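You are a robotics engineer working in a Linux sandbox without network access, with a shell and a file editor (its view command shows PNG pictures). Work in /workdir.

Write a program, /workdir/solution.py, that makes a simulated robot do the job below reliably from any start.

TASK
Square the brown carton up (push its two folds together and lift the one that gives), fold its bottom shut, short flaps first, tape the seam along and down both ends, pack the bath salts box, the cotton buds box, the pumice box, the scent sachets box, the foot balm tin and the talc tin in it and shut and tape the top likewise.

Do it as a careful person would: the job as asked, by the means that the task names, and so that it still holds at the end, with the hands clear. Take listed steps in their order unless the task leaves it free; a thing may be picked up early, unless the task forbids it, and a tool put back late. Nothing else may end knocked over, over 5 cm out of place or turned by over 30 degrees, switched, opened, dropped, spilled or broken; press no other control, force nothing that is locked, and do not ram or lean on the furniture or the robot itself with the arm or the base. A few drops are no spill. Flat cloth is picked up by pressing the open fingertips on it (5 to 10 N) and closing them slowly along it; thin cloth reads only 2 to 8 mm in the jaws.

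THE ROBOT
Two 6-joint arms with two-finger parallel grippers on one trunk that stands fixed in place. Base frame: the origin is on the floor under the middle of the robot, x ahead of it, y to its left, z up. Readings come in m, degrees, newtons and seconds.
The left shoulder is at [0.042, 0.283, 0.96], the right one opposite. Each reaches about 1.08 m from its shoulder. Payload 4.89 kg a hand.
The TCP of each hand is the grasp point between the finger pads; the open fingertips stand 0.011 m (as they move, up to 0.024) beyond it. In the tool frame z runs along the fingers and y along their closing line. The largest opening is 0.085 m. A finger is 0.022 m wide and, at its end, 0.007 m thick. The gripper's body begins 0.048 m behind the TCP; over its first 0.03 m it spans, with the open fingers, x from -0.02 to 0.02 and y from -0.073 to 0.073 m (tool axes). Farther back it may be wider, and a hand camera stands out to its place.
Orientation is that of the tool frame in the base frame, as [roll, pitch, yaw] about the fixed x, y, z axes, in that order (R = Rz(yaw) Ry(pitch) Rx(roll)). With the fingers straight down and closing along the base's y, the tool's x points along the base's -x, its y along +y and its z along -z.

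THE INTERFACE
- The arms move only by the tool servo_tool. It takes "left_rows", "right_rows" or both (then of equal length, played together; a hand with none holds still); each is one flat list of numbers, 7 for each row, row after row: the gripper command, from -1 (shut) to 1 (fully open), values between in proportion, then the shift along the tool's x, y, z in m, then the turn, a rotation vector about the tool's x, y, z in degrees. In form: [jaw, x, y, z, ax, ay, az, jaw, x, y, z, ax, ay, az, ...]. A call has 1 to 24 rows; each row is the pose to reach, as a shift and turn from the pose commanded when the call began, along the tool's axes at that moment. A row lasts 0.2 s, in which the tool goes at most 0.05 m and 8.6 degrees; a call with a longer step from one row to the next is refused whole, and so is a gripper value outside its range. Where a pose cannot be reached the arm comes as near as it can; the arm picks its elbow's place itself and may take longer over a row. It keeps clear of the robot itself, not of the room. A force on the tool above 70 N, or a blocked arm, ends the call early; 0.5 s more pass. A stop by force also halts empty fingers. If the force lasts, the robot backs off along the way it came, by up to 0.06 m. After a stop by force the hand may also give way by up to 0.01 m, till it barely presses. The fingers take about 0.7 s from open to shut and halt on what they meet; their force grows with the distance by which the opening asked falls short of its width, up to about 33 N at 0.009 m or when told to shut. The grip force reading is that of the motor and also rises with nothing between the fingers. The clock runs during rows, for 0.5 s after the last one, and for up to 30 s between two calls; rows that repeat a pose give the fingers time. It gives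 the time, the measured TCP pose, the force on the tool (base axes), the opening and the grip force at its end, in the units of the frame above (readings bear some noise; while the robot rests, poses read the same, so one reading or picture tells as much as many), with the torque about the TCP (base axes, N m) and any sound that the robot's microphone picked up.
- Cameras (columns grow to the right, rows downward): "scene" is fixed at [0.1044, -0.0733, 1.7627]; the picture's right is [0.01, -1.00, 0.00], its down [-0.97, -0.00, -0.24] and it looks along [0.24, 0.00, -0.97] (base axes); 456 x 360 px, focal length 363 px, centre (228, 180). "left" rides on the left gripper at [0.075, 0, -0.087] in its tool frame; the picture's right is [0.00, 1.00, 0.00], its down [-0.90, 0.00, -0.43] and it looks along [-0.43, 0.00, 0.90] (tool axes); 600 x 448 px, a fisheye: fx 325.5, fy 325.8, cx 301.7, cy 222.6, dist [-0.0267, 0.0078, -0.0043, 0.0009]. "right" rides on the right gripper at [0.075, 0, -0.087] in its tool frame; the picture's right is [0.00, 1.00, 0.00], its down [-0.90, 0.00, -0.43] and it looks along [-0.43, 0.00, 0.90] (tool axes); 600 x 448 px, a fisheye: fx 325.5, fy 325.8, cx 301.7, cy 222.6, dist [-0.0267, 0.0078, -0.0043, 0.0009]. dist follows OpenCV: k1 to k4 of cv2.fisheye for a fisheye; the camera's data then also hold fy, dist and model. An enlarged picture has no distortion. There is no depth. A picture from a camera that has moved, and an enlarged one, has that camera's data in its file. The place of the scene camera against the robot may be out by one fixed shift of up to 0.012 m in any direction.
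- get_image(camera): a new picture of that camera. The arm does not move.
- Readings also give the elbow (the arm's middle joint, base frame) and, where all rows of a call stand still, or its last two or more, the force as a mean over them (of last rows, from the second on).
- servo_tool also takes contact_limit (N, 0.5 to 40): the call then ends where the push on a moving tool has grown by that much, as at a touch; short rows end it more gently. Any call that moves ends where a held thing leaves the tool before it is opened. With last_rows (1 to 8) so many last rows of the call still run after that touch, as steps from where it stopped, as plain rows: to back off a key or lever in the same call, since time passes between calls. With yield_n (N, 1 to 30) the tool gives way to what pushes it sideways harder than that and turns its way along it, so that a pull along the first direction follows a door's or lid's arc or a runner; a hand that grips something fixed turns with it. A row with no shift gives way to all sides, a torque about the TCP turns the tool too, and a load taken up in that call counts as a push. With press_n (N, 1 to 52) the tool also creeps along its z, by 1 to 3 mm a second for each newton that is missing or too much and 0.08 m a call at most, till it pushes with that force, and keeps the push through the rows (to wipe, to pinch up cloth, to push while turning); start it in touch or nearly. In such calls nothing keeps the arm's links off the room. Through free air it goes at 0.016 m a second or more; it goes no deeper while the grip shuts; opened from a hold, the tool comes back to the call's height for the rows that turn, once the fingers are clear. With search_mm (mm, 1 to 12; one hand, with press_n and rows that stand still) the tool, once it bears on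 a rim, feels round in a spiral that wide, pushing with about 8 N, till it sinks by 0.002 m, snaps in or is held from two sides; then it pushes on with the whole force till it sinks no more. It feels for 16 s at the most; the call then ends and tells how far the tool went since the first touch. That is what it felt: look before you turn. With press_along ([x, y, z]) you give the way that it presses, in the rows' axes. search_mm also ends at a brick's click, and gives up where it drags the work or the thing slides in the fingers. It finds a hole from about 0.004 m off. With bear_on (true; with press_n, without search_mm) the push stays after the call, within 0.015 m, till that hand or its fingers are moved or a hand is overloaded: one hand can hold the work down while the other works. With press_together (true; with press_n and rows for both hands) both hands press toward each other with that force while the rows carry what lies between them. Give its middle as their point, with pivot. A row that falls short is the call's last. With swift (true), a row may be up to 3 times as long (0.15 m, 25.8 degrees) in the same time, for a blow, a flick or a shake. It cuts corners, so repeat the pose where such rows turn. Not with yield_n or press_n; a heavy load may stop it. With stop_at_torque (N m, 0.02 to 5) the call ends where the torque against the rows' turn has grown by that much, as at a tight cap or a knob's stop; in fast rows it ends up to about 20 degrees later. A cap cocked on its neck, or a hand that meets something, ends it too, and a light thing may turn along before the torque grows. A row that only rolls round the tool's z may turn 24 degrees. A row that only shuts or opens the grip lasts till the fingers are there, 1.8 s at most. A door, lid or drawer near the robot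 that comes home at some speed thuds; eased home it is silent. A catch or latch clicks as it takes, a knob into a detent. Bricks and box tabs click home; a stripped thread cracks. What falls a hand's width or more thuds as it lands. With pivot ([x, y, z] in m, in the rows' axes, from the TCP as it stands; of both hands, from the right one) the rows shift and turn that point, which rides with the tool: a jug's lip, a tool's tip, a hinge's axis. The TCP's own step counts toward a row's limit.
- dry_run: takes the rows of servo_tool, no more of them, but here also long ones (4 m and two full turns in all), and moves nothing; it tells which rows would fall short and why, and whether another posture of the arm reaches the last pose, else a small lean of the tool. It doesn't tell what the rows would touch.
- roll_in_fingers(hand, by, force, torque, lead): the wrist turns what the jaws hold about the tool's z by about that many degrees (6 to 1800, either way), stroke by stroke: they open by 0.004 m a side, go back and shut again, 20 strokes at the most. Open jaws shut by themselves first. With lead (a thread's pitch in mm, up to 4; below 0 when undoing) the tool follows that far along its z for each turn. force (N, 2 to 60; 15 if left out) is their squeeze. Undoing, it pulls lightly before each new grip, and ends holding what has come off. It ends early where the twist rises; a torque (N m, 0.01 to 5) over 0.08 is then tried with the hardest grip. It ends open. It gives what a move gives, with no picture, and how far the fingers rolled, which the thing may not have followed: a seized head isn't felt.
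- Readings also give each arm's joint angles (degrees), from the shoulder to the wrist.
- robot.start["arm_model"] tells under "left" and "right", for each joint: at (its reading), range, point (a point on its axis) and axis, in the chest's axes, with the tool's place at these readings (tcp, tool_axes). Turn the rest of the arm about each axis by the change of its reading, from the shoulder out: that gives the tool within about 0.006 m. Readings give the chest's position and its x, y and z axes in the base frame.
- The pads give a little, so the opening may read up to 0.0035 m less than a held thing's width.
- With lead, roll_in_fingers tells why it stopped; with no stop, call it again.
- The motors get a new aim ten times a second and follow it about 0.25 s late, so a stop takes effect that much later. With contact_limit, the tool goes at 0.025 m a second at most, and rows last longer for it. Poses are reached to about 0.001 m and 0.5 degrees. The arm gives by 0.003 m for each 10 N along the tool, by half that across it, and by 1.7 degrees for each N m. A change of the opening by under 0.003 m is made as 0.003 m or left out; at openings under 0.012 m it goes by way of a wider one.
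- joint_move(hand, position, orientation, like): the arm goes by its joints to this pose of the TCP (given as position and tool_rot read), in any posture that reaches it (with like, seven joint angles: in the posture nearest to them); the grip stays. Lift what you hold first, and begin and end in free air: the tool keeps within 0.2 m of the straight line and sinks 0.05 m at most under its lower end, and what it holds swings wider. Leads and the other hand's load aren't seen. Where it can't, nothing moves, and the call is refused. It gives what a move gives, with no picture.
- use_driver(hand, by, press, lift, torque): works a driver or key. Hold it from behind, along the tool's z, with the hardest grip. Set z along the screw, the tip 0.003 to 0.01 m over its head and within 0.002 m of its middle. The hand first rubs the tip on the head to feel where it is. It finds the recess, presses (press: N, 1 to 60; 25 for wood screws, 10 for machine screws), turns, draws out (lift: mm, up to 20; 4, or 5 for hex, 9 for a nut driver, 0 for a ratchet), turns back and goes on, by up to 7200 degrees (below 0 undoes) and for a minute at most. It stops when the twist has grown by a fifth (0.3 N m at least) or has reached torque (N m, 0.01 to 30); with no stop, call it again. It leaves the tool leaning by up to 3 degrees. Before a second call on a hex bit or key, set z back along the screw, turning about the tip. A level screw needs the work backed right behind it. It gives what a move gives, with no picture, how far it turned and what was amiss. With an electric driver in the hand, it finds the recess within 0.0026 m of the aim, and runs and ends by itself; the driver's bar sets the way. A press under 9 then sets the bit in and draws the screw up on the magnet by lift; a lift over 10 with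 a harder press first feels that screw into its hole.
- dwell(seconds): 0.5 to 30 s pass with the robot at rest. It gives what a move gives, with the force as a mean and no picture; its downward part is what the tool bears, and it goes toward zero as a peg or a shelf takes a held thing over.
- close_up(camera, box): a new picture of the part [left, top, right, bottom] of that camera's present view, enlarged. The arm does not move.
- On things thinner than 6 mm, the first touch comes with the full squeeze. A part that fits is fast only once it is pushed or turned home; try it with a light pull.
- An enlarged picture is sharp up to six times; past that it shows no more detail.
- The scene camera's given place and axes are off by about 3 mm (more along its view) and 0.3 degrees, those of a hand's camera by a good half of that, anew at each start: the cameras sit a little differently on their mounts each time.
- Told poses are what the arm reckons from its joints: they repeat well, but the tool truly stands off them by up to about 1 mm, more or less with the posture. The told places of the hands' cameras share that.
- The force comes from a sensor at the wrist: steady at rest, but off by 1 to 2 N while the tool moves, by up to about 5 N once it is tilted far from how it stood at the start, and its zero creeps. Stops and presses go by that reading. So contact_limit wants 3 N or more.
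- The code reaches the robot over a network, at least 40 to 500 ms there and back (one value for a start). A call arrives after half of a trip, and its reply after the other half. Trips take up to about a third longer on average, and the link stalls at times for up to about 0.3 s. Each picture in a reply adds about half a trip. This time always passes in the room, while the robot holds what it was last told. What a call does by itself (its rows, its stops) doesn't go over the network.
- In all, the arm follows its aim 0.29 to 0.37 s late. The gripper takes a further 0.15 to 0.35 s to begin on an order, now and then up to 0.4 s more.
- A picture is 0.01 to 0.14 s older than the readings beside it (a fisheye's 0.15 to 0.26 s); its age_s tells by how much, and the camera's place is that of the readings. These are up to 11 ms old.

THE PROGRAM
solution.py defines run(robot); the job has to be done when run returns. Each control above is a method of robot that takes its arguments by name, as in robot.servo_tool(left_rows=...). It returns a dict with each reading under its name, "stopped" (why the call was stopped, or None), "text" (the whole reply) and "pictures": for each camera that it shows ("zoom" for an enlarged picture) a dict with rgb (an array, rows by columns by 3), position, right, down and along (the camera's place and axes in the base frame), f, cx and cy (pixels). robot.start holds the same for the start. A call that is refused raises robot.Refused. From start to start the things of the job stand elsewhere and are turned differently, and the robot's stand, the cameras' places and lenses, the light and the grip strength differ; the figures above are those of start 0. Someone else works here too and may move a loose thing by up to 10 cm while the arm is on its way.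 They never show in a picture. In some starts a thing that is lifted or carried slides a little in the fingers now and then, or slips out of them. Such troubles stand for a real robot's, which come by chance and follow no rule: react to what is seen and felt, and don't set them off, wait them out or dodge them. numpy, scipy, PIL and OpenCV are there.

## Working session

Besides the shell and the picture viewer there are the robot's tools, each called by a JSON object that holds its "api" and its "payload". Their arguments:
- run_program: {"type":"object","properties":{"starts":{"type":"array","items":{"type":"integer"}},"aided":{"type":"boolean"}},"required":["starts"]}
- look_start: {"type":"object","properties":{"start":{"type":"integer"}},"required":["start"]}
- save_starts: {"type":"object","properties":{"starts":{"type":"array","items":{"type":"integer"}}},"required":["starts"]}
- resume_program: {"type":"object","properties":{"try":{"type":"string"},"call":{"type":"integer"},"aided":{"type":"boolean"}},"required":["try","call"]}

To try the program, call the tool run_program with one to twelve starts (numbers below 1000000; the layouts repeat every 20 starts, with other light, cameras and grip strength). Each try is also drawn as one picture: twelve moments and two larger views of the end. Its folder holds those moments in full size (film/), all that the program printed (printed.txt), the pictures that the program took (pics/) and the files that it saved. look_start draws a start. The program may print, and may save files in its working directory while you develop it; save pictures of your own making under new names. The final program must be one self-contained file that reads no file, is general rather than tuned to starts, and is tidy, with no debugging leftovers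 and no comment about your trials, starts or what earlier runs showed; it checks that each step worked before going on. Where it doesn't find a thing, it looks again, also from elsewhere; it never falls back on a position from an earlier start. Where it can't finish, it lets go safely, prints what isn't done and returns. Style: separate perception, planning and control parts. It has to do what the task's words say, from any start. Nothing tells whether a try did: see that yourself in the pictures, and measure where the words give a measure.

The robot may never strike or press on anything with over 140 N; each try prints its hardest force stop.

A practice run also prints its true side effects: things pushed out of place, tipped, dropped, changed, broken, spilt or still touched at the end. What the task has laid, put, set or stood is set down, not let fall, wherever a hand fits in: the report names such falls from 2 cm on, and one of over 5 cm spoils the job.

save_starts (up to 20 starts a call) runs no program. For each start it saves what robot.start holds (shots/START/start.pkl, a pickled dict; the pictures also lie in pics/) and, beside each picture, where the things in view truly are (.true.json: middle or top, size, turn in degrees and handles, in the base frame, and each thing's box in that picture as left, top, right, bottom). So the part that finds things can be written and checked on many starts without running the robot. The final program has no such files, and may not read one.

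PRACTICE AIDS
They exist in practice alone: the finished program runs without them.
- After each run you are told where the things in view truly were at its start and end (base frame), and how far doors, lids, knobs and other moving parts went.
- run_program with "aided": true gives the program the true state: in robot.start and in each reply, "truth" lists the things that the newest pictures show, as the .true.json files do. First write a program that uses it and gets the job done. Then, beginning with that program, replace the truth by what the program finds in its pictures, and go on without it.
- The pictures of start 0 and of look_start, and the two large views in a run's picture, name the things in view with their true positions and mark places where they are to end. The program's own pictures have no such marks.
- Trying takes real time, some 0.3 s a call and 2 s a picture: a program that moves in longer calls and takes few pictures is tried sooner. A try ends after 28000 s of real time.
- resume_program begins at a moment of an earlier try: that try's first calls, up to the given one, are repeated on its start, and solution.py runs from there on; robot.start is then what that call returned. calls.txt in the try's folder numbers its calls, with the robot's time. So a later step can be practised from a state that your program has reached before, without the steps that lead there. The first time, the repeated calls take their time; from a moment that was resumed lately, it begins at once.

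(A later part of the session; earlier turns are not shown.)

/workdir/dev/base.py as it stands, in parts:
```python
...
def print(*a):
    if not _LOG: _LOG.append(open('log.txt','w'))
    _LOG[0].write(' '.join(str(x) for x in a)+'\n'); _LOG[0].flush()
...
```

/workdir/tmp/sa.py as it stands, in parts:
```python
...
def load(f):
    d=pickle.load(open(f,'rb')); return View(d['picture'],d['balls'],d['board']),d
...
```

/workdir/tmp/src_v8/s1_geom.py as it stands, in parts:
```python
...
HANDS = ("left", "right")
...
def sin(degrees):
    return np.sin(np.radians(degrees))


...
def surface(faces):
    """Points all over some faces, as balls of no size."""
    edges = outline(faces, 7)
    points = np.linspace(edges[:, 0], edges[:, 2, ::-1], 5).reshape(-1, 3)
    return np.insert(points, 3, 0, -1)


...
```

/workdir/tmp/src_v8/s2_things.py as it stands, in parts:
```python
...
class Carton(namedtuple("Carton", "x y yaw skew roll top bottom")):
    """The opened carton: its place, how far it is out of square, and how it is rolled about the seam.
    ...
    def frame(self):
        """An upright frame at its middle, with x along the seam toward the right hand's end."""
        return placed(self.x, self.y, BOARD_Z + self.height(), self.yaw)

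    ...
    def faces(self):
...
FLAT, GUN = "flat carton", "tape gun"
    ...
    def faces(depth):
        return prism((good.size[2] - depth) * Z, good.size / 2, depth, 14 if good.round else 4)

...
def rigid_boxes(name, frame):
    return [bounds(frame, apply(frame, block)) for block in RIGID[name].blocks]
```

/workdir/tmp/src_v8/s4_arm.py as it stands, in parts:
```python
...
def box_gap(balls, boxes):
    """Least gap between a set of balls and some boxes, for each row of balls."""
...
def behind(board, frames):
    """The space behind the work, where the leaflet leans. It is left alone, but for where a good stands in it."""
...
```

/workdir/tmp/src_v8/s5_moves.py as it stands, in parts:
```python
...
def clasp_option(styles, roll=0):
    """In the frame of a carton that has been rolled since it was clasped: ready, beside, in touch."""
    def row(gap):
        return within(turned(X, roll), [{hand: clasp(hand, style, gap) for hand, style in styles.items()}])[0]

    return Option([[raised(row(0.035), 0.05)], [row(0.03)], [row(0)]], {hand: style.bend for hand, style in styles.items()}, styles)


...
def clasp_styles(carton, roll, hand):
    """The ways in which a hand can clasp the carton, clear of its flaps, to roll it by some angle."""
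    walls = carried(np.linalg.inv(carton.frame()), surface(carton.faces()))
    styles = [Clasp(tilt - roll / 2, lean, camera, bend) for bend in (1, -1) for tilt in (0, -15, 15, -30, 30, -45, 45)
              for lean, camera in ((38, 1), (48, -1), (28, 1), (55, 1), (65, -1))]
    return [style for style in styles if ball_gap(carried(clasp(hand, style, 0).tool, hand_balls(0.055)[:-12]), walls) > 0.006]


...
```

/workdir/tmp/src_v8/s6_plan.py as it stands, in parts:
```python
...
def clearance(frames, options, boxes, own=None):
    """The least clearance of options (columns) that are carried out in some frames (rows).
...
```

View /workdir/tmp/m2.png

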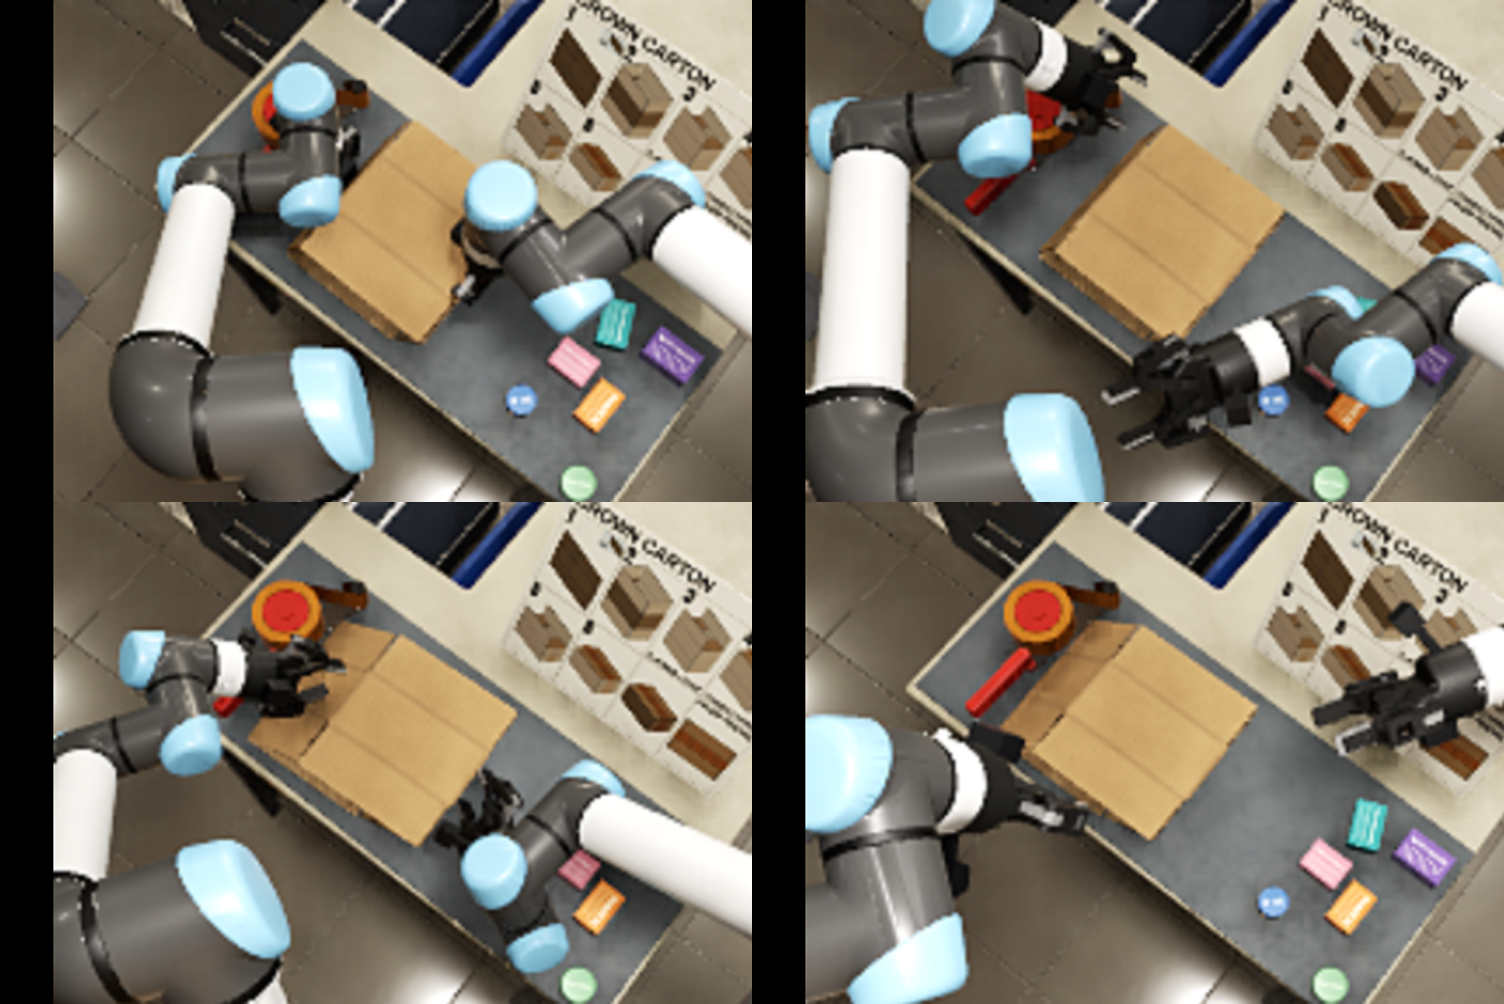

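```bash
cd /workdir && for s in 45:205:222 55:186:204 59:184:202; do IFS=: read a b c <<< "$s"; echo "== $a"; awk -v b=$b -v c=$c '$1>=b && $1<=c' runs/050_start$a/log.txt | cut -c1-170; done; cat src/s7_rig.py
```

```text
== 45
206 529 pack_one l z800 e0.5 F[-0.4 -2.  -0.2] T[ 2.  -0.3 -0.2] o49.2 g17
207 531 pack_one l z800 e0.4 F[-0.7 -2.2  0. ] T[ 1.8 -0.6 -0.6] o49.2 g16
208 533   MSG stopped in row 6 (left hand): the force on the tool changed by as much as was asked; the commanded pose now lies on the row's line, as far along as the tool
208 533 pack_one/put_down l z794 e0.0 F[-0.2 -2.2 -0.5] T[ 2.  -0.1 -0.2] o49.2 g16
209 535 pack_one/put_down/let_go/grip l z794 e0.2 F[-0.1 -1.9  1.3] T[ 1.9  0.3 -0.1] o58.1 g0
210 538 pack_one/put_down l z989 e0.5 F[-0.7 -1.4  1.2] T[ 1.3 -0.6 -0.8] o58.1 g0
210 538 === STEP 9
210 538 plan_packing cotton buds box ['left'] room 5 lean -36 (0.1s)
213 546 near sup 0.95 cotton buds box [557.  -70.9] 89.4
214 548 pack_one/take_good l z811 e0.3 F[-0.9 -3.   1.3] T[ 2.6 -0.8 -1.2] o60.7 g0
215 550   MSG stopped in row 7 (left hand): the force on the tool changed by as much as was asked; the commanded pose now lies on the row's line, as far along as the tool
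215 550 pack_one/take_good l z786 e0.0 F[-0.6 -3.4  2.8] T[ 2.3 -0.4 -1.1] o61.2 g1
215 550 SETBACK <run_path>.Setback: something is in the way at the cotton buds box ['pack_one', 'take_good']
216 553 get_clear/get_clear/back_off l z876 e1.3 F[-0.6 -2.8  1.1] T[ 2.5 -0.6 -0.9] o65.3 g0
220 561 find_carton sup 0.79 merit 2.34 [453.7 231.2] yaw -101.2 skew 0.0 roll 0 [0 0] [90 90] moved [ 2.6 -2.2] |   (0.0s)
220 561 plan_packing cotton buds box ['left'] room 4 lean -24 (0.1s)
== 55
186 480 turn/carry l z811 e1.1 F[-0.2 -0.6  0.8] T[1.3 0.2 0.5] o55.2 g0 r z811 e0.1 F[ 0.5 -0.9  0.2] T[1.6 1.  1. ] o55.2 g0
187 481 turn/carry l z861 e0.8 F[0.3 0.2 0.8] T[ 0.9  0.8 -0.1] o55.2 g0 r z861 e0.7 F[ 0.1 -0.6  0.3] T[1.3 1.  0.7] o55.2 g0
190 485 find_carton sup 0.82 merit 3.47 [458.2  90.6] yaw -109.5 skew 0.0 roll 0 [0 0] [90 90] moved [1.5 2.4] |   (0.1s)
190 485 find_carton sup 0.61 merit 1.62 [434.9  96.4] yaw -109.4 skew 0.0 roll -90 [0 0] [90 90] moved [-20.1  44.2] |   (0.0s)
190 485 === STEP 8
190 485 plan_packing bath salts box ['right'] room 10 lean 24 (0.1s)
193 497 near sup 0.96 bath salts box [ 315.5 -206.4] 95.3
194 498 pack_one/take_good r z820 e0.3 F[-0.5  0.1  0. ] T[-0.3 -0.5  0.1] o70.3 g0
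195 501 pack_one/take_good r z784 e0.3 F[-0.3  0.5  0.1] T[-0.8 -0.3  0.2] o70.3 g0
196 503 pack_one/take_good/grip r z784 e0.4 F[-0.1  0.2  0. ] T[-0.4 -0.1  0.1] o46.4 g0
197 505 pack_one/take_good/grip r z784 e0.4 F[ 0.   0.2 -0.1] T[-0.4  0.  -0.2] o70.3 g0
197 505 SETBACK <run_path>.Setback: the bath salts box is not in the fingers ['pack_one', 'take_good']
200 513 find_carton sup 0.71 merit 2.53 [454.4  83.8] yaw -109.5 skew 0.0 roll 0 [0 0] [90 90] moved [-3.9 -6.8] |   (0.0s)
200 513 search sup 0.96 merit 0.65 up 1.00 bath salts box [ 369.2 -130.3] 97.4 (0.2s)
204 522 search sup 0.96 merit 1.07 up 1.00 bath salts box [ 369.5 -129.6] 96.8 (0.2s)
204 522 REVIEW moved by [54.1 76.8] bath salts box [ 369.5 -129.6] 96.8
204 522 plan_carry 40 [426.9 168.2] -70 roll 0 [[15, 28, 1, -1], [0, 38, 1, 1]] (4.5s)
== 59
184 469   MSG stopped in row 3 (left hand): the held thing left the tool; the commanded pose is now the measured one
185 471 turn/carry l z807 e0.7 F[-1.3 -1.3  0.5] T[ 1.4 -1.2  0.3] o55.2 g0 r z808 e0.2 F[-1.9  0.2  0.8] T[-0.4 -1.2 -2.3] o55.2 g0
186 472 turn/carry l z856 e0.6 F[-1.2 -0.8  0. ] T[ 0.8 -0.7  0.6] o55.2 g0 r z858 e0.5 F[-1.1 -0.5  0.1] T[ 0.6 -0.5 -1.9] o55.2 g0
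190 478 find_carton sup 0.84 merit 3.06 [441.  133.2] yaw -109.6 skew 0.0 roll -360 [0 0] [90 90] moved [ 4.2 -1.5] |   (0.1s)
190 478 find_carton sup 0.58 merit 1.44 [465.6 126.5] yaw -109.2 skew 0.0 roll -270 [0 0] [90 90] moved [27.5 31.8] |   (0.0s)
190 478 === STEP 8
190 478 plan_packing bath salts box ['right'] room 10 lean 24 (0.1s)
193 488 near sup 0.85 bath salts box [ 511.2 -278. ] 89.4
194 489 pack_one/take_good r z819 e0.7 F[-0.6  0.4  0.3] T[-0.4 -1.   0. ] o70.4 g0
195 491   MSG stopped in row 6 (right hand): the force on the tool changed by as much as was asked; the commanded pose now lies on the row's line, as far along as the too
195 491 pack_one/take_good r z803 e0.0 F[-0.9  1.1  1.4] T[-1.  -0.9  0.1] o70.4 g0
195 491 SETBACK <run_path>.Setback: something is in the way at the bath salts box ['pack_one', 'take_good']
198 496 find_carton sup 0.74 merit 2.77 [439.7 134.5] yaw -108.7 skew 0.0 roll -360 [0 0] [90 90] moved [-1.3  1.4] |   (0.0s)
198 496 plan_packing bath salts box ['right'] room 10 lean 24 (0.1s)
200 502 near sup 0.34 bath salts box [ 507.1 -293.7] 90.0
# ======================================================================================
# Control: the robot
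# ======================================================================================

ROW_SHIFT, ROW_TURN, ROWS_A_CALL = 0.04, 8.0, 24


class Rig:
    """The robot's controls in terms of keys, with its latest readings."""

    def __init__(self, robot):
        self.robot, self.reading = robot, robot.start
        self.loads, self.on_edge = dict.fromkeys(HANDS), False
        self.aim = {hand: Key(self.tool(hand), self.opening(hand)) for hand in HANDS}

    def tool(self, hand):
        return pose(self.reading[hand + "_position"], Rotation.from_euler("xyz", self.reading[hand + "_tool_rot"], degrees=True).as_matrix())

    def joints(self, hand):
        return np.delete(self.reading[hand + "_joint angles"], 2)

    def force(self, hand):
        return np.array(self.reading[hand + "_ft_force"])

    def opening(self, hand):
        return min(self.reading[hand + "_opening"], MOST_OPEN)

    def holds(self, hand):
        return self.reading[hand + "_grasp_force"] > 6 and self.opening(hand) > 0.012

    def arm(self, hand):
        return Arm(hand, self.joints(hand)[None], self.opening(hand), self.loads[hand])

    def free_share(self, hand, shift):
        """How much of a shift a hand can make before its arm comes too near to the other."""
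        shares = np.linspace(0, 1, 11)
        tools = np.array([pose(share * shift) for share in shares]) @ self.tool(hand)
        joints = inverse(hand, tools, np.sign(self.joints(hand)[4]))
        gaps = Arm(hand, joints, self.opening(hand), self.loads[hand]).gap(self.arm(OTHER[hand]))
        return shares[np.argmin(np.append(gaps >= min(gaps[0], 0) - 0.002, False)) - 1]

    def settle(self, *hands):
        """Take the poses as read for the commanded ones."""
        for hand in hands:
            self.aim[hand] = Key(self.tool(hand), self.aim[hand].opening)

    def send(self, rows, **limits):
        """One call. Gives why it ended early, if so."""
        numbers = {hand + "_rows": [float(value) for row in rows for value in (
            2 * row[hand].opening / MOST_OPEN - 1, *np.concatenate(difference(self.aim[hand].tool, row[hand].tool)))] for hand in rows[0]}
        self.reading = self.robot.servo_tool(**numbers, **limits)
        self.aim.update(rows[-1])
        stop = self.reading["stopped"] or ("out of reach" if "hand out of reach" in self.reading["text"] else None)
        if stop:
            self.settle(*HANDS)
        return stop

    def paced(self, rows, step, rest):
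        """Fill in rows so that none is longer than step, and add some at rest."""
        state = {hand: self.aim[hand] for hand in HANDS if any(hand in row for row in rows)}
        filled = []
        for row in rows:
            row = {**state, **row}
            count = max(max(np.divide(apart(state[hand].tool, row[hand].tool), (step, ROW_TURN))) for hand in row)
            filled += [{hand: Key(blend(state[hand].tool, row[hand].tool, share), row[hand].opening) for hand in row}
                       for share in np.linspace(0, 1, int(count) + 2)[1:]]
            state = row
        return filled + [state] * rest

    def play(self, rows, step=ROW_SHIFT, rest=0, touch=None):
        """Go through rows. With touch, end where the hands meet that force, and tell if they did."""
        limits = {"contact_limit": touch} if touch else {}
        waiting = self.paced(rows, step, rest)
        while waiting:
            sent, waiting = waiting[:ROWS_A_CALL], waiting[ROWS_A_CALL:]
            stop = self.send(sent, **limits)
            if not stop:
                continue
            lost = re.search(r"row (\d+) \((\w+) hand\): the held thing left", stop)
            if lost and self.loads[lost[2]] is None:        # a hand that only pressed on something left it
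                waiting = self.paced(sent[int(lost[1]) - 1:] + waiting, step, 0)
            elif touch and "changed" in stop:
                return True
            else:
                raise (OutOfReach if "out of reach" in self.reading["text"] else Setback)(stop)
        return False

    def grip(self, hand, opening):
        self.play([{hand: moved(self.aim[hand], opening=opening)}], rest=3)

    def bear(self, hand, force):
        """Press down with a hand and leave it pressing; force is as the wrist reads it."""
        along = (self.aim[hand].tool[:3, :3].T @ -Z).tolist()
        self.send([{hand: self.aim[hand]}] * 12, press_n=float(force), press_along=along, bear_on=True)
        self.settle(hand)

    def back_off(self, hand, shift):
        """Take a hand out of touch; empty fingers open a little as they go."""
        self.settle(hand)
        opening = min(self.aim[hand].opening + 0.005 * (self.loads[hand] is None), MOST_OPEN)
        self.play([{hand: moved(self.aim[hand], opening=opening)}] * 2 + [{hand: moved(self.aim[hand], shift, opening)}], step=0.02, rest=2)
        self.settle(hand)

    def travel(self, goals, boxes, openings=None, board=None):
        """Go through free air to joint angles; a hand that holds something keeps its grip."""
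        openings = {hand: key.opening if self.loads[hand] is not None else (openings or {}).get(hand, key.opening)
                    for hand, key in self.aim.items()}
        widths = {hand: max(openings[hand], self.opening(hand)) for hand in HANDS}
        for _ in range(5):
            start = np.array([self.joints(hand) for hand in HANDS])
            goal = np.array([goals.get(hand, self.joints(hand)) for hand in HANDS])
            path = Router(start, goal, widths, self.loads, self.on_edge, boxes, board).route()
            if self.follow(path, {hand: openings[hand] for hand in goals}):
                return self.settle(*goals)
        raise Setback("the arms do not follow their route")

    def follow(self, path, openings):
        """Run along a path of postures; tell whether the joints kept to it."""
        tools = {hand: forward(hand, path[:, HANDS.index(hand)])[0] for hand in openings}
        marks = [0]
        for index in range(1, len(path)):
            beyond = min(index + 1, len(path) - 1)
            lengths = [np.divide(apart(way[marks[-1]], way[beyond]), (ROW_SHIFT, ROW_TURN)).max() for way in tools.values()]
            if index == beyond or max(lengths + [span(path[marks[-1]], path[beyond]).max() / 0.08]) > 1:
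                marks.append(index)
        # A wrist may miss its way through the straight posture, so a call ends soon after that.
        crossed = 3 + np.flatnonzero(np.diff(np.sign(path[marks, :, 4]), axis=0).any(-1))
        for part in (leg[first:first + ROWS_A_CALL - 4] for leg in np.split(marks[1:], crossed)
                     for first in range(0, len(leg), ROWS_A_CALL - 4)):
            rows = [{hand: Key(tools[hand][index], openings[hand]) for hand in tools} for index in part]
            try:
                self.play(rows, step=1.2 * ROW_SHIFT, rest=2 * (part[-1] == marks[-1]))
            except OutOfReach:
                return False
            if span(path[part[-1]], [self.joints(hand) for hand in HANDS]).max() > 0.06:
                return False
        return True

    def picture(self, camera):
        return self.robot.get_image(camera=camera)["pictures"][camera]

    def view(self, camera, board):
        return View(self.picture(camera), np.concatenate([self.arm(hand).balls[0] for hand in HANDS]), board)


class Roller:
    """Guides the roller of the held gun by feel. Places are given as along, height and slope in a stroke's frame."""

    def __init__(self, rig, frame, in_hand):
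        self.rig, self.frame, self.in_hand = rig, frame, in_hand
        self.offset = 0 * Z     # how far the faces lie from where they were thought to be
        self.free = None        # what the wrist reads just off the face

    def go(self, places, push=0 * Z, rest=0, touch=15):
        rows = within(self.frame @ pose(self.offset), [rolling(self.in_hand, *place, push) for place in places])
        if self.rig.play(rows, 0.01, rest, touch):
            raise Setback("the roller catches")
        if self.rig.opening("left") > HANDLE_WIDTH + 0.003:
            raise Setback("the gun turns in the fingers")

    def land(self, place, push):
        """Come up to a face, not quite in touch."""
        self.offset = self.offset - 0.006 * unit(push)
        self.go([place], rest=3)
        self.free, self.offset = self.rig.force("left"), self.offset + 0.003 * unit(push)

    def press(self, places, push):
        """Roll along a face, setting the push right at each place."""
        way, force = unit(push), np.linalg.norm(push)
        for place in places:
            for _ in range(8):
                self.go([place], push, rest=3)
                missing = force - (self.free - self.rig.force("left")) @ self.frame[:3, :3] @ way
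                pried = self.rig.opening("left") > HANDLE_WIDTH + 0.0007
                if -2 < missing < 1.2 + pried:
                    break
                self.offset = self.offset + way * np.clip(missing * way @ gun_give(place[2]) @ way, -0.003, 0.003)
            else:
                raise Setback("the roller does not meet the carton")
```

```bash
cd /workdir && cat src/s6_plan.py; cat tmp/ed.py
```

```text
# ======================================================================================
# Planning: choosing among options, places and routes
# ======================================================================================

PLENTY, ENOUGH = 0.025, 0.008      # clearances


class Setback(Exception):
    """Something did not go as planned."""


class OutOfReach(Setback):
    """An arm could not take a pose."""


def samples(option):
    """The keys of each hand at up to three rows of each phase."""
    state, rows = {}, []
    for phase in option.phases:
        chosen = np.linspace(-1, len(phase) - 1, 4)[1:].round().clip(0)
        for index, row in enumerate(phase):
            state = {**state, **row}
            rows += [state] * (index in chosen)
    return {hand: [row[hand] for row in rows] for hand in option.bends}


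def clearance(frames, options, boxes, own=None):
    """The least clearance of options (columns) that are carried out in some frames (rows).

    own is the box of the thing worked on, in those frames; the arms must keep off it, the hands not.
    """
    keys, load = [samples(option) for option in options], options[0].load
    room, joints, openings = np.full(len(frames) * len(options), PLENTY), {}, {}
    for hand in options[0].bends:
        tools = np.asarray(frames)[:, None, None] @ np.array([[key.tool for key in each[hand]] for each in keys])
        angles = inverse(hand, tools, np.array([[option.bends[hand]] for option in options])).reshape(len(room), -1, 6)
        leap = np.nan_to_num(np.abs(np.diff(angles, axis=1))).max((1, 2), initial=0)
        swing = np.nan_to_num(np.abs(angles[..., 4])).min(-1)
        room = np.minimum.reduce([room, joint_room(angles).min(-1), 0.002 * (swing - LEAST_SWING), 0.002 * (140 - leap)])
        joints[hand] = angles
        openings[hand] = np.tile([[key.opening for key in each[hand]] for each in keys], (len(frames), 1))
    frames = np.repeat(frames, len(options), 0)
    for row in range(angles.shape[1]):
        alive = np.flatnonzero(room > 0)
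        for part in (alive[first:first + 500] for first in range(0, len(alive), 500)):
            arms = [Arm(hand, joints[hand][part, row], openings[hand][part, row], load if hand == "left" else None) for hand in joints]
            gaps = [arms[0].gap(arms[1] if len(arms) > 1 else Arm(OTHER[hand], PARKED[None], MOST_OPEN))]
            for arm in arms:
                gaps += [arm.own_room(), level_room(arm.body), box_gap(arm.balls[:, 17:], boxes)]
                gaps += [box_gap(arm.links[:, 17:], [Box(frames[part] @ own.frame, own.half)])] if own else []
            room[part] = np.minimum.reduce([room[part]] + gaps)
    return room.reshape(-1, len(options))


def choose(frame, options, boxes, own=None):
    """The first option with ample clearance, or else that with the most, and its clearance."""
    room = np.concatenate([clearance([frame], list(alike), boxes, own)[0] for _, alike in groupby(options, lambda o: set(o.bends))])
    best = np.argmax(np.minimum(room, 2 * ENOUGH))
    return options[best], room[best]


# A step is a list of parts, each a list of options, in a frame that lies at offset from the carton's middle.
# The arms and the carton must keep off the boxes, and the carton also out of the spaces.
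Step = namedtuple("Step", "offset parts boxes spaces", defaults=([],))
MOUTH = pose(HALF_HEIGHT * Z)


def solid(offset):
    """The carton with its flaps up, in the frame of a step."""
    return Box(np.linalg.inv(offset), np.array([HALF_LENGTH, HALF_WIDTH, HALF_HEIGHT + 0.03]))


def step_room(cartons, step):
    if not cartons:
        return np.zeros(0)
    frames = np.array([carton.frame() @ step.offset for carton in cartons])
    room = np.minimum(box_gap(np.array([surface(carton.faces()) for carton in cartons]), step.boxes + step.spaces), PLENTY)
    for options in step.parts:
        alive = np.flatnonzero(room > 0)
        if len(alive):
            room[alive] = np.minimum(room[alive], clearance(frames[alive], options, step.boxes, solid(step.offset)).max(-1))
    return room


def spots(carton, board, boxes):
    """The carton at those places on the board where it stands clear of other things."""
    found = []
    for frame in around(board, np.arange(-0.09, 0.061, 0.03), np.arange(-0.12, 0.161, 0.04), range(-140, -59, 10)):
        spot = carton._replace(x=frame[0, 3], y=frame[1, 3], yaw=yaw_of(frame))
        balls = surface(spot.faces())
        foot = apply(np.linalg.inv(board), balls[balls[:, 2] < BOARD_Z + 0.01, :3])
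        if (np.abs(foot[:, :2]) < BOARD_HALF).all() and box_gap(balls, boxes) > 0.015:
            found.append(spot)
    return found


def merit_of(room):
    return np.maximum(room, 0) + np.clip(room, 0, ENOUGH) + ENOUGH * (room > 0)


def plan_carry(start, end, steps, board, boxes, least=-np.inf):
    """Where and how to carry the carton, so that it lies as end does and the coming steps have room.

    The first step must get more clearance than least. Gives the plan's worth, the place and each hand's clasp.
    """
    roll, styles = end.roll - start.roll, {}
    for hand in HANDS:
        options = [clasp_option({hand: style}) for style in clasp_styles(start, roll, hand)]
        styles[hand] = [option.style for option, room in zip(options, clearance([start.frame()], options, boxes)[0]) if room > 0]
    places = spots(end, board, boxes) if all(styles.values()) else []
    arrival = step_room(places, Step(pose(), [[clasp_option(style, roll) for style in each] for each in styles.values()], boxes))
    score = np.array([-np.dot(apart(start.frame(), place.frame()), (0.004, 0.00002)) for place in places])
    score, room = np.where(arrival > 0, score, -np.inf), np.where(arrival > 0, PLENTY, -PLENTY)
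    for index, step in enumerate(steps):
        alive = np.flatnonzero(room > 0)
        room[alive] = np.minimum(room[alive], step_room([places[i] for i in alive], step))
        score += 0.7 ** index * merit_of(room) - np.where((room <= least) & (index == 0), np.inf, 0)
    best, walls = (-np.inf, None, None), carried(np.linalg.inv(start.frame()), surface(start.faces()))
    hopes = score + 4 * np.minimum(arrival - 1.5 * ENOUGH, 0)
    for index in np.argsort(-hopes)[:40]:
        way = np.array([carrying(start, places[index], share) for share in (0.25, 0.5, 0.75)])
        if hopes[index] > best[0] and box_gap(carried(way, walls), boxes).min() > 0.004:
            chosen, room = plan_clasp(start, places[index], styles, boxes)
            worth = score[index] + 4 * min(room - 1.5 * ENOUGH, 0)
            if room > 0 and worth > best[0]:
                best = worth, places[index], chosen
    return best


def plan_clasp(start, end, styles, boxes):
    chosen = {}
    for hand in HANDS:
        chosen.update(choose(pose(), [carry_option(start, end, style) for style in styles[hand]], boxes)[0].style)
    return chosen, clearance([pose()], [carry_option(start, end, chosen)], boxes)[0, 0]


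def plan_slide(frame, faces, options, board, boxes):
    """The shift, in a frame, that takes some faces past other things to where one of some options has room."""
    shifts, balls = grid((0.12, 0.12), 0.01).reshape(-1, 3), surface(faces)
    halfway, frames = (frame @ pose(share * shifts, np.tile(np.eye(3), (len(shifts), 1, 1))) for share in (0.5, 1))
    free = box_gap(carried(halfway, balls), boxes) >= min(box_gap(carried(frame, balls), boxes), 0)
    over = (np.abs(apply(np.linalg.inv(board) @ frames, balls[:, :3])[..., :2]) - BOARD_HALF).max((1, 2))
    room = np.minimum(clearance(frames, options, boxes).max(-1), box_gap(carried(frames, balls), boxes))
    worth = np.minimum(room, ENOUGH + 0.004) - 0.02 * np.linalg.norm(shifts, axis=-1) - 0.2 * np.maximum(over, 0)
    return shifts[np.argmax(np.where(free, worth, -np.inf))]


def plan_gun_grip(places, boxes):
    """The gun's frame in a hand that takes it as upright as its reach to some places allows, and the clearance."""
    grips = [gun_in_hand(lean) for lean in (0, 8, 14, 17, 20)]
    rooms = [min(ENOUGH, *(choose(place, gun_options(grip, place), boxes)[1] for place in places)) for grip in grips]
    return grips[np.argmax(rooms)], max(rooms)


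def plan_packing(name, good, carton, packed, boxes):
    """The options for picking a good and for placing it, with one grip, and their clearance."""
    ways, plans = list(product(range(0, 360, 20 if GOODS[name].round else 180), (0.02, 0.014, 0.009))), []
    for hand in HANDS:
        places = place_options(name, hand, packed)
        for place, place_room in zip(places, clearance([carton.frame()], places, boxes, solid(pose()))[0]):
            picks = [pick_option(hand, place.style, *way) for way in ways]
            for pick, (_, spare), room in zip(picks, ways, clearance([good], picks, boxes + [carton.box()])[0]):
                effort = span(first_joints(pick, good)[hand], first_joints(place, carton.frame())[hand]) + 3 * pick.style.tool[2, 2]
                room = min(room, place_room, spare / 2)
                plans.append((room - 0.001 * np.nan_to_num(effort), pick, place, room))
    return max(plans, key=lambda plan: plan[0])[1:]


def first_joints(option, frame):
    return {hand: inverse(hand, frame @ key.tool, option.bends[hand]) for hand, key in option.phases[0][0].items()}


# ---- Viewpoints

CAMERA_IN_HAND = np.array([0.075, 0, -0.087])
CLEAR_SIGHT = turned(Y, -11)       # along its z the hand's camera looks past the fingers
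SWEEP = np.array([0.012, 0.012, 0.010, 0.006, 0.005, 0.003])      # how far a degree of each joint moves the arm


def span(first, second):
    return np.linalg.norm((first - second) * SWEEP, axis=-1)


def viewpoint(hand, joints, target, facing, distance, used, boxes, other):
    """Joint angles near the given ones from which a hand sees a face at target, and not along used directions."""
    views = [(-back, turned(Z, heading)[:3, :3] @ side)
             for heading, lean in product(range(0, 360, 30), (15, 30, 45))
             for back in [leaning(X * cos(heading) + Y * sin(heading), lean)[0]] for side in (X, Y, -X, -Y)]
    sight, side = np.moveaxis(views, 1, 0)
    side = unit(side - sight * (side * sight).sum(-1, keepdims=True))
    tools = pose(target - distance * sight, np.stack([side, np.cross(sight, side), sight], -1)) @ CLEAR_SIGHT.T @ pose(-CAMERA_IN_HAND)
    angles, sight = np.concatenate([inverse(hand, tools, bend) for bend in (1, -1)]), np.tile(sight, (2, 1))
    arm = Arm(hand, angles, MOST_OPEN)
    room = np.minimum.reduce([arm.own_room(), box_gap(arm.balls, boxes), arm.gap(other)])
    likeness = np.max(sight @ np.reshape(list(used) + [0 * Z], (-1, 3)).T, -1)
    cost = np.nan_to_num(span(angles, joints)) + 100 * np.maximum(PLENTY - room, 0)
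    cost += 10 * np.maximum(likeness - cos(50), 0) + 10 * np.maximum(sight @ facing + cos(55), 0)
    cost[np.nan_to_num(np.abs(angles[:, 4])) < 2 * LEAST_SWING] = np.inf
    return angles[np.argmin(cost)], sight[np.argmin(cost)]


# ---- Routes

class Router:
    """Finds a free way between two postures of both arms, each given as 2 x 6 joint angles.

    With on_edge, the left hand stays near level, as the gun in it must. With a board, loads stay over it.
    """

    def __init__(self, start, goal, openings, loads, on_edge, boxes, board=None):
        self.ends, self.boxes, self.board = np.array([start, goal]), boxes, board
        self.openings, self.loads, self.on_edge = openings, loads, on_edge
        if not np.isfinite(self.ends).all():
            raise Setback("a pose is out of the arms' reach")
        self.at_ends, self.wanted = self.gaps(self.ends), PLENTY

    def gaps(self, postures):
        arms = [Arm(hand, postures[:, i], self.openings[hand], self.loads[hand]) for i, hand in enumerate(HANDS)]
        gaps = [gap for arm in arms for gap in (arm.own_room(), box_gap(arm.balls, self.boxes), level_room(arm.balls))]
        if self.on_edge:
            gaps[0] = np.minimum(gaps[0], PLENTY + 0.3 * (cos(GUN_TIP - 3) - np.abs(arms[0].tools[:, 2, 2])))
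        for i, load in enumerate(self.loads[hand] for hand in HANDS):
            if load is not None and self.board is not None:
                middle = apply(np.linalg.inv(self.board) @ arms[i].tools, load[:, :3]).mean(1)
                gaps[3 * i + 2] = np.minimum(gaps[3 * i + 2], 0.3 * (BOARD_HALF + 0.015 - np.abs(middle[:, :2])).min(-1))
        return np.column_stack(gaps + [arms[0].gap(arms[1])])

    def free(self, postures):
        """Near the ends, hardly more clearance is asked for than there is at the ends themselves."""
        away = span(postures[:, None], self.ends)
        away = np.concatenate([np.repeat(away, 3, -1), away.max(-1, keepdims=True)], -1)
        return (self.gaps(postures) > np.minimum(self.wanted, (self.at_ends - 0.003 + 5 * self.wanted * away).min(1))).all(-1)

    @staticmethod
    def line(first, second, step=0.02):
        return np.linspace(first, second, int(span(first, second).max() / step) + 2)[1:]

    def advance(self, first, second):
        """The farthest free posture on the line toward second, and whether that is second itself."""
        line = self.line(first, second)
        count = np.argmin(np.append(self.free(line), False))
        return (second, True) if count == len(line) else (line[count - 2] if count > 1 else first, False)

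    def route(self):
        """Grow a tree of ways from either end till they meet; then cut the corners."""
        random, trees = np.random.default_rng(0), [[[end]] for end in self.ends]
        spread = np.array([1, 1, 1, 2, 2, 2]) * (span(*self.ends) > 0)[:, None]
        target = self.ends[0]
        for attempt in range(1500):
            self.wanted, chains = np.interp(attempt, (100, 600), (PLENTY, ENOUGH)), []
            for tree in trees if attempt % 2 == 0 else trees[::-1]:
                chain = min(tree, key=lambda known: span(known[-1], target).sum())
                target, met = self.advance(chain[-1], target)
                chains.append(chain + [target])
                tree.append(chains[-1])
            if met:
                first, second = chains[::1 - 2 * (attempt % 2)]
                return self.shortened(first + second[::-1], random)
            target = self.ends[0] + random.random() * (self.ends[1] - self.ends[0])
            target = np.clip(target + random.normal(size=(2, 6)) * spread * random.uniform(3, 35), JOINT_LOW, JOINT_HIGH)
        if self.board is None:
            raise Setback("there is no free way for the arms")
        return Router(*self.ends, self.openings, self.loads, self.on_edge, self.boxes).route()

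    def shortened(self, corners, random):
        path = np.concatenate([corners[:1]] + [self.line(*pair) for pair in zip(corners, corners[1:])])
        for _ in range(40 * (len(corners) > 5)):
            first, last = np.sort(random.integers(-len(path) // 4, len(path) * 5 // 4, 2).clip(0, len(path) - 1))
            line = self.line(path[first], path[last])
            if len(line) < last - first and self.free(line).all():
                path = np.concatenate([path[:first + 1], line, path[last + 1:]])
        return path


def sub(p,a,b,n=1):
    s=open(p).read(); assert s.count(a)>=1,(p,a); open(p,'w').write(s.replace(a,b) if n==0 else s.replace(a,b,n))
def cut(p,a,b,new):
    s=open(p).read(); i=s.index(a); j=s.index(b,i); open(p,'w').write(s[:i]+new+s[j:])
S1,S2,S3,S4,S5,S6,S7,S8=['/workdir/src/'+f for f in 's1_geom.py s2_things.py s3_see.py s4_arm.py s5_moves.py s6_plan.py s7_rig.py s8_job.py'.split()]
```

```bash
cd /workdir && cat > tmp/sk.py <<'E'
import sys,glob,pickle,time,numpy as np
exec(''.join(open(f).read() for f in sorted(glob.glob('src/s[1-8]_*.py'))))
board,frames,c,_,g,packed,calls=pickle.load(open('runs/050_start46/state2.pkl','rb'))
boxes=behind(board,g[3].values())+[b for n,f in frames.items() for b in rigid_boxes(n,f)]
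for base in ((0.715,0.169),(0.746,0.217),(0.766,0.232)):
  for sk in (23,30,37,45):
    c=Carton(base[0]-0.053*sin(sk),base[1]-0.053*sin(sk),225,sk,-90,(0,0),(0,0))
    out=[]
    for hand in HANDS:
        st=clasp_styles(c,-90,hand); opts=[clasp_option({hand:s}) for s in st]
        room=clearance([c.frame()],opts,boxes)[0] if opts else np.zeros(0)
        out.append((len(st),int((room>0).sum()),sorted({(s.roll,s.lean) for s,r in zip(st,room) if r>0})))
    print(base,sk,'gap to gun %.0f'%(box_gap(surface(c.faces()),rigid_boxes(GUN,frames[GUN]))*1e3),out[0][:2],out[1])
E
python3 tmp/sk.py
```

```text
(0.715, 0.169) 23 gap to gun 55 (66, 15) (48, 31, [(0.0, 38), (0.0, 48), (0.0, 55), (0.0, 65), (15.0, 28), (15.0, 38), (15.0, 48), (15.0, 55), (15.0, 65), (30.0, 48), (30.0, 55), (30.0, 65), (45.0, 48), (45.0, 55), (45.0, 65), (60.0, 55), (60.0, 65), (75.0, 48), (75.0, 55), (75.0, 65), (90.0, 38)])
(0.715, 0.169) 30 gap to gun 55 (64, 14) (36, 20, [(0.0, 48), (0.0, 55), (0.0, 65), (15.0, 38), (15.0, 48), (15.0, 55), (15.0, 65), (30.0, 55), (30.0, 65), (45.0, 55), (45.0, 65), (60.0, 65), (75.0, 55), (75.0, 65)])
(0.715, 0.169) 37 gap to gun 55 (52, 13) (14, 11, [(0.0, 55), (0.0, 65), (15.0, 38), (15.0, 48), (15.0, 55), (15.0, 65), (30.0, 65)])
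(0.715, 0.169) 45 gap to gun 55 (40, 11) (6, 3, [(0.0, 65), (15.0, 65), (30.0, 65)])
(0.746, 0.217) 23 gap to gun 0 (66, 7) (48, 32, [(0.0, 38), (0.0, 48), (0.0, 55), (0.0, 65), (15.0, 28), (15.0, 38), (15.0, 48), (15.0, 55), (15.0, 65), (30.0, 48), (30.0, 55), (30.0, 65), (45.0, 48), (45.0, 55), (45.0, 65), (60.0, 55), (60.0, 65), (75.0, 48), (75.0, 55), (75.0, 65), (90.0, 38), (90.0, 48)])
(0.746, 0.217) 30 gap to gun 0 (64, 8) (36, 19, [(0.0, 48), (0.0, 55), (0.0, 65), (15.0, 38), (15.0, 48), (15.0, 55), (15.0, 65), (30.0, 55), (30.0, 65), (45.0, 55), (45.0, 65), (60.0, 65), (75.0, 55)])
(0.746, 0.217) 37 gap to gun 1 (52, 9) (14, 11, [(0.0, 55), (0.0, 65), (15.0, 38), (15.0, 48), (15.0, 55), (15.0, 65), (30.0, 65)])
(0.746, 0.217) 45 gap to gun 1 (40, 8) (6, 3, [(0.0, 65), (15.0, 65), (30.0, 65)])
(0.766, 0.232) 23 gap to gun -15 (66, 1) (48, 32, [(0.0, 38), (0.0, 48), (0.0, 55), (0.0, 65), (15.0, 28), (15.0, 38), (15.0, 48), (15.0, 55), (15.0, 65), (30.0, 48), (30.0, 55), (30.0, 65), (45.0, 48), (45.0, 55), (45.0, 65), (60.0, 55), (60.0, 65), (75.0, 48), (75.0, 55), (75.0, 65), (90.0, 38), (90.0, 48)])
(0.766, 0.232) 30 gap to gun -12 (64, 2) (36, 19, [(0.0, 48), (0.0, 55), (0.0, 65), (15.0, 38), (15.0, 48), (15.0, 55), (15.0, 65), (30.0, 55), (30.0, 65), (45.0, 55), (45.0, 65), (60.0, 65), (75.0, 55)])
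(0.766, 0.232) 37 gap to gun -10 (52, 3) (14, 11, [(0.0, 55), (0.0, 65), (15.0, 38), (15.0, 48), (15.0, 55), (15.0, 65), (30.0, 65)])
(0.766, 0.232) 45 gap to gun -7 (40, 3) (6, 3, [(0.0, 65), (15.0, 65), (30.0, 65)])
```

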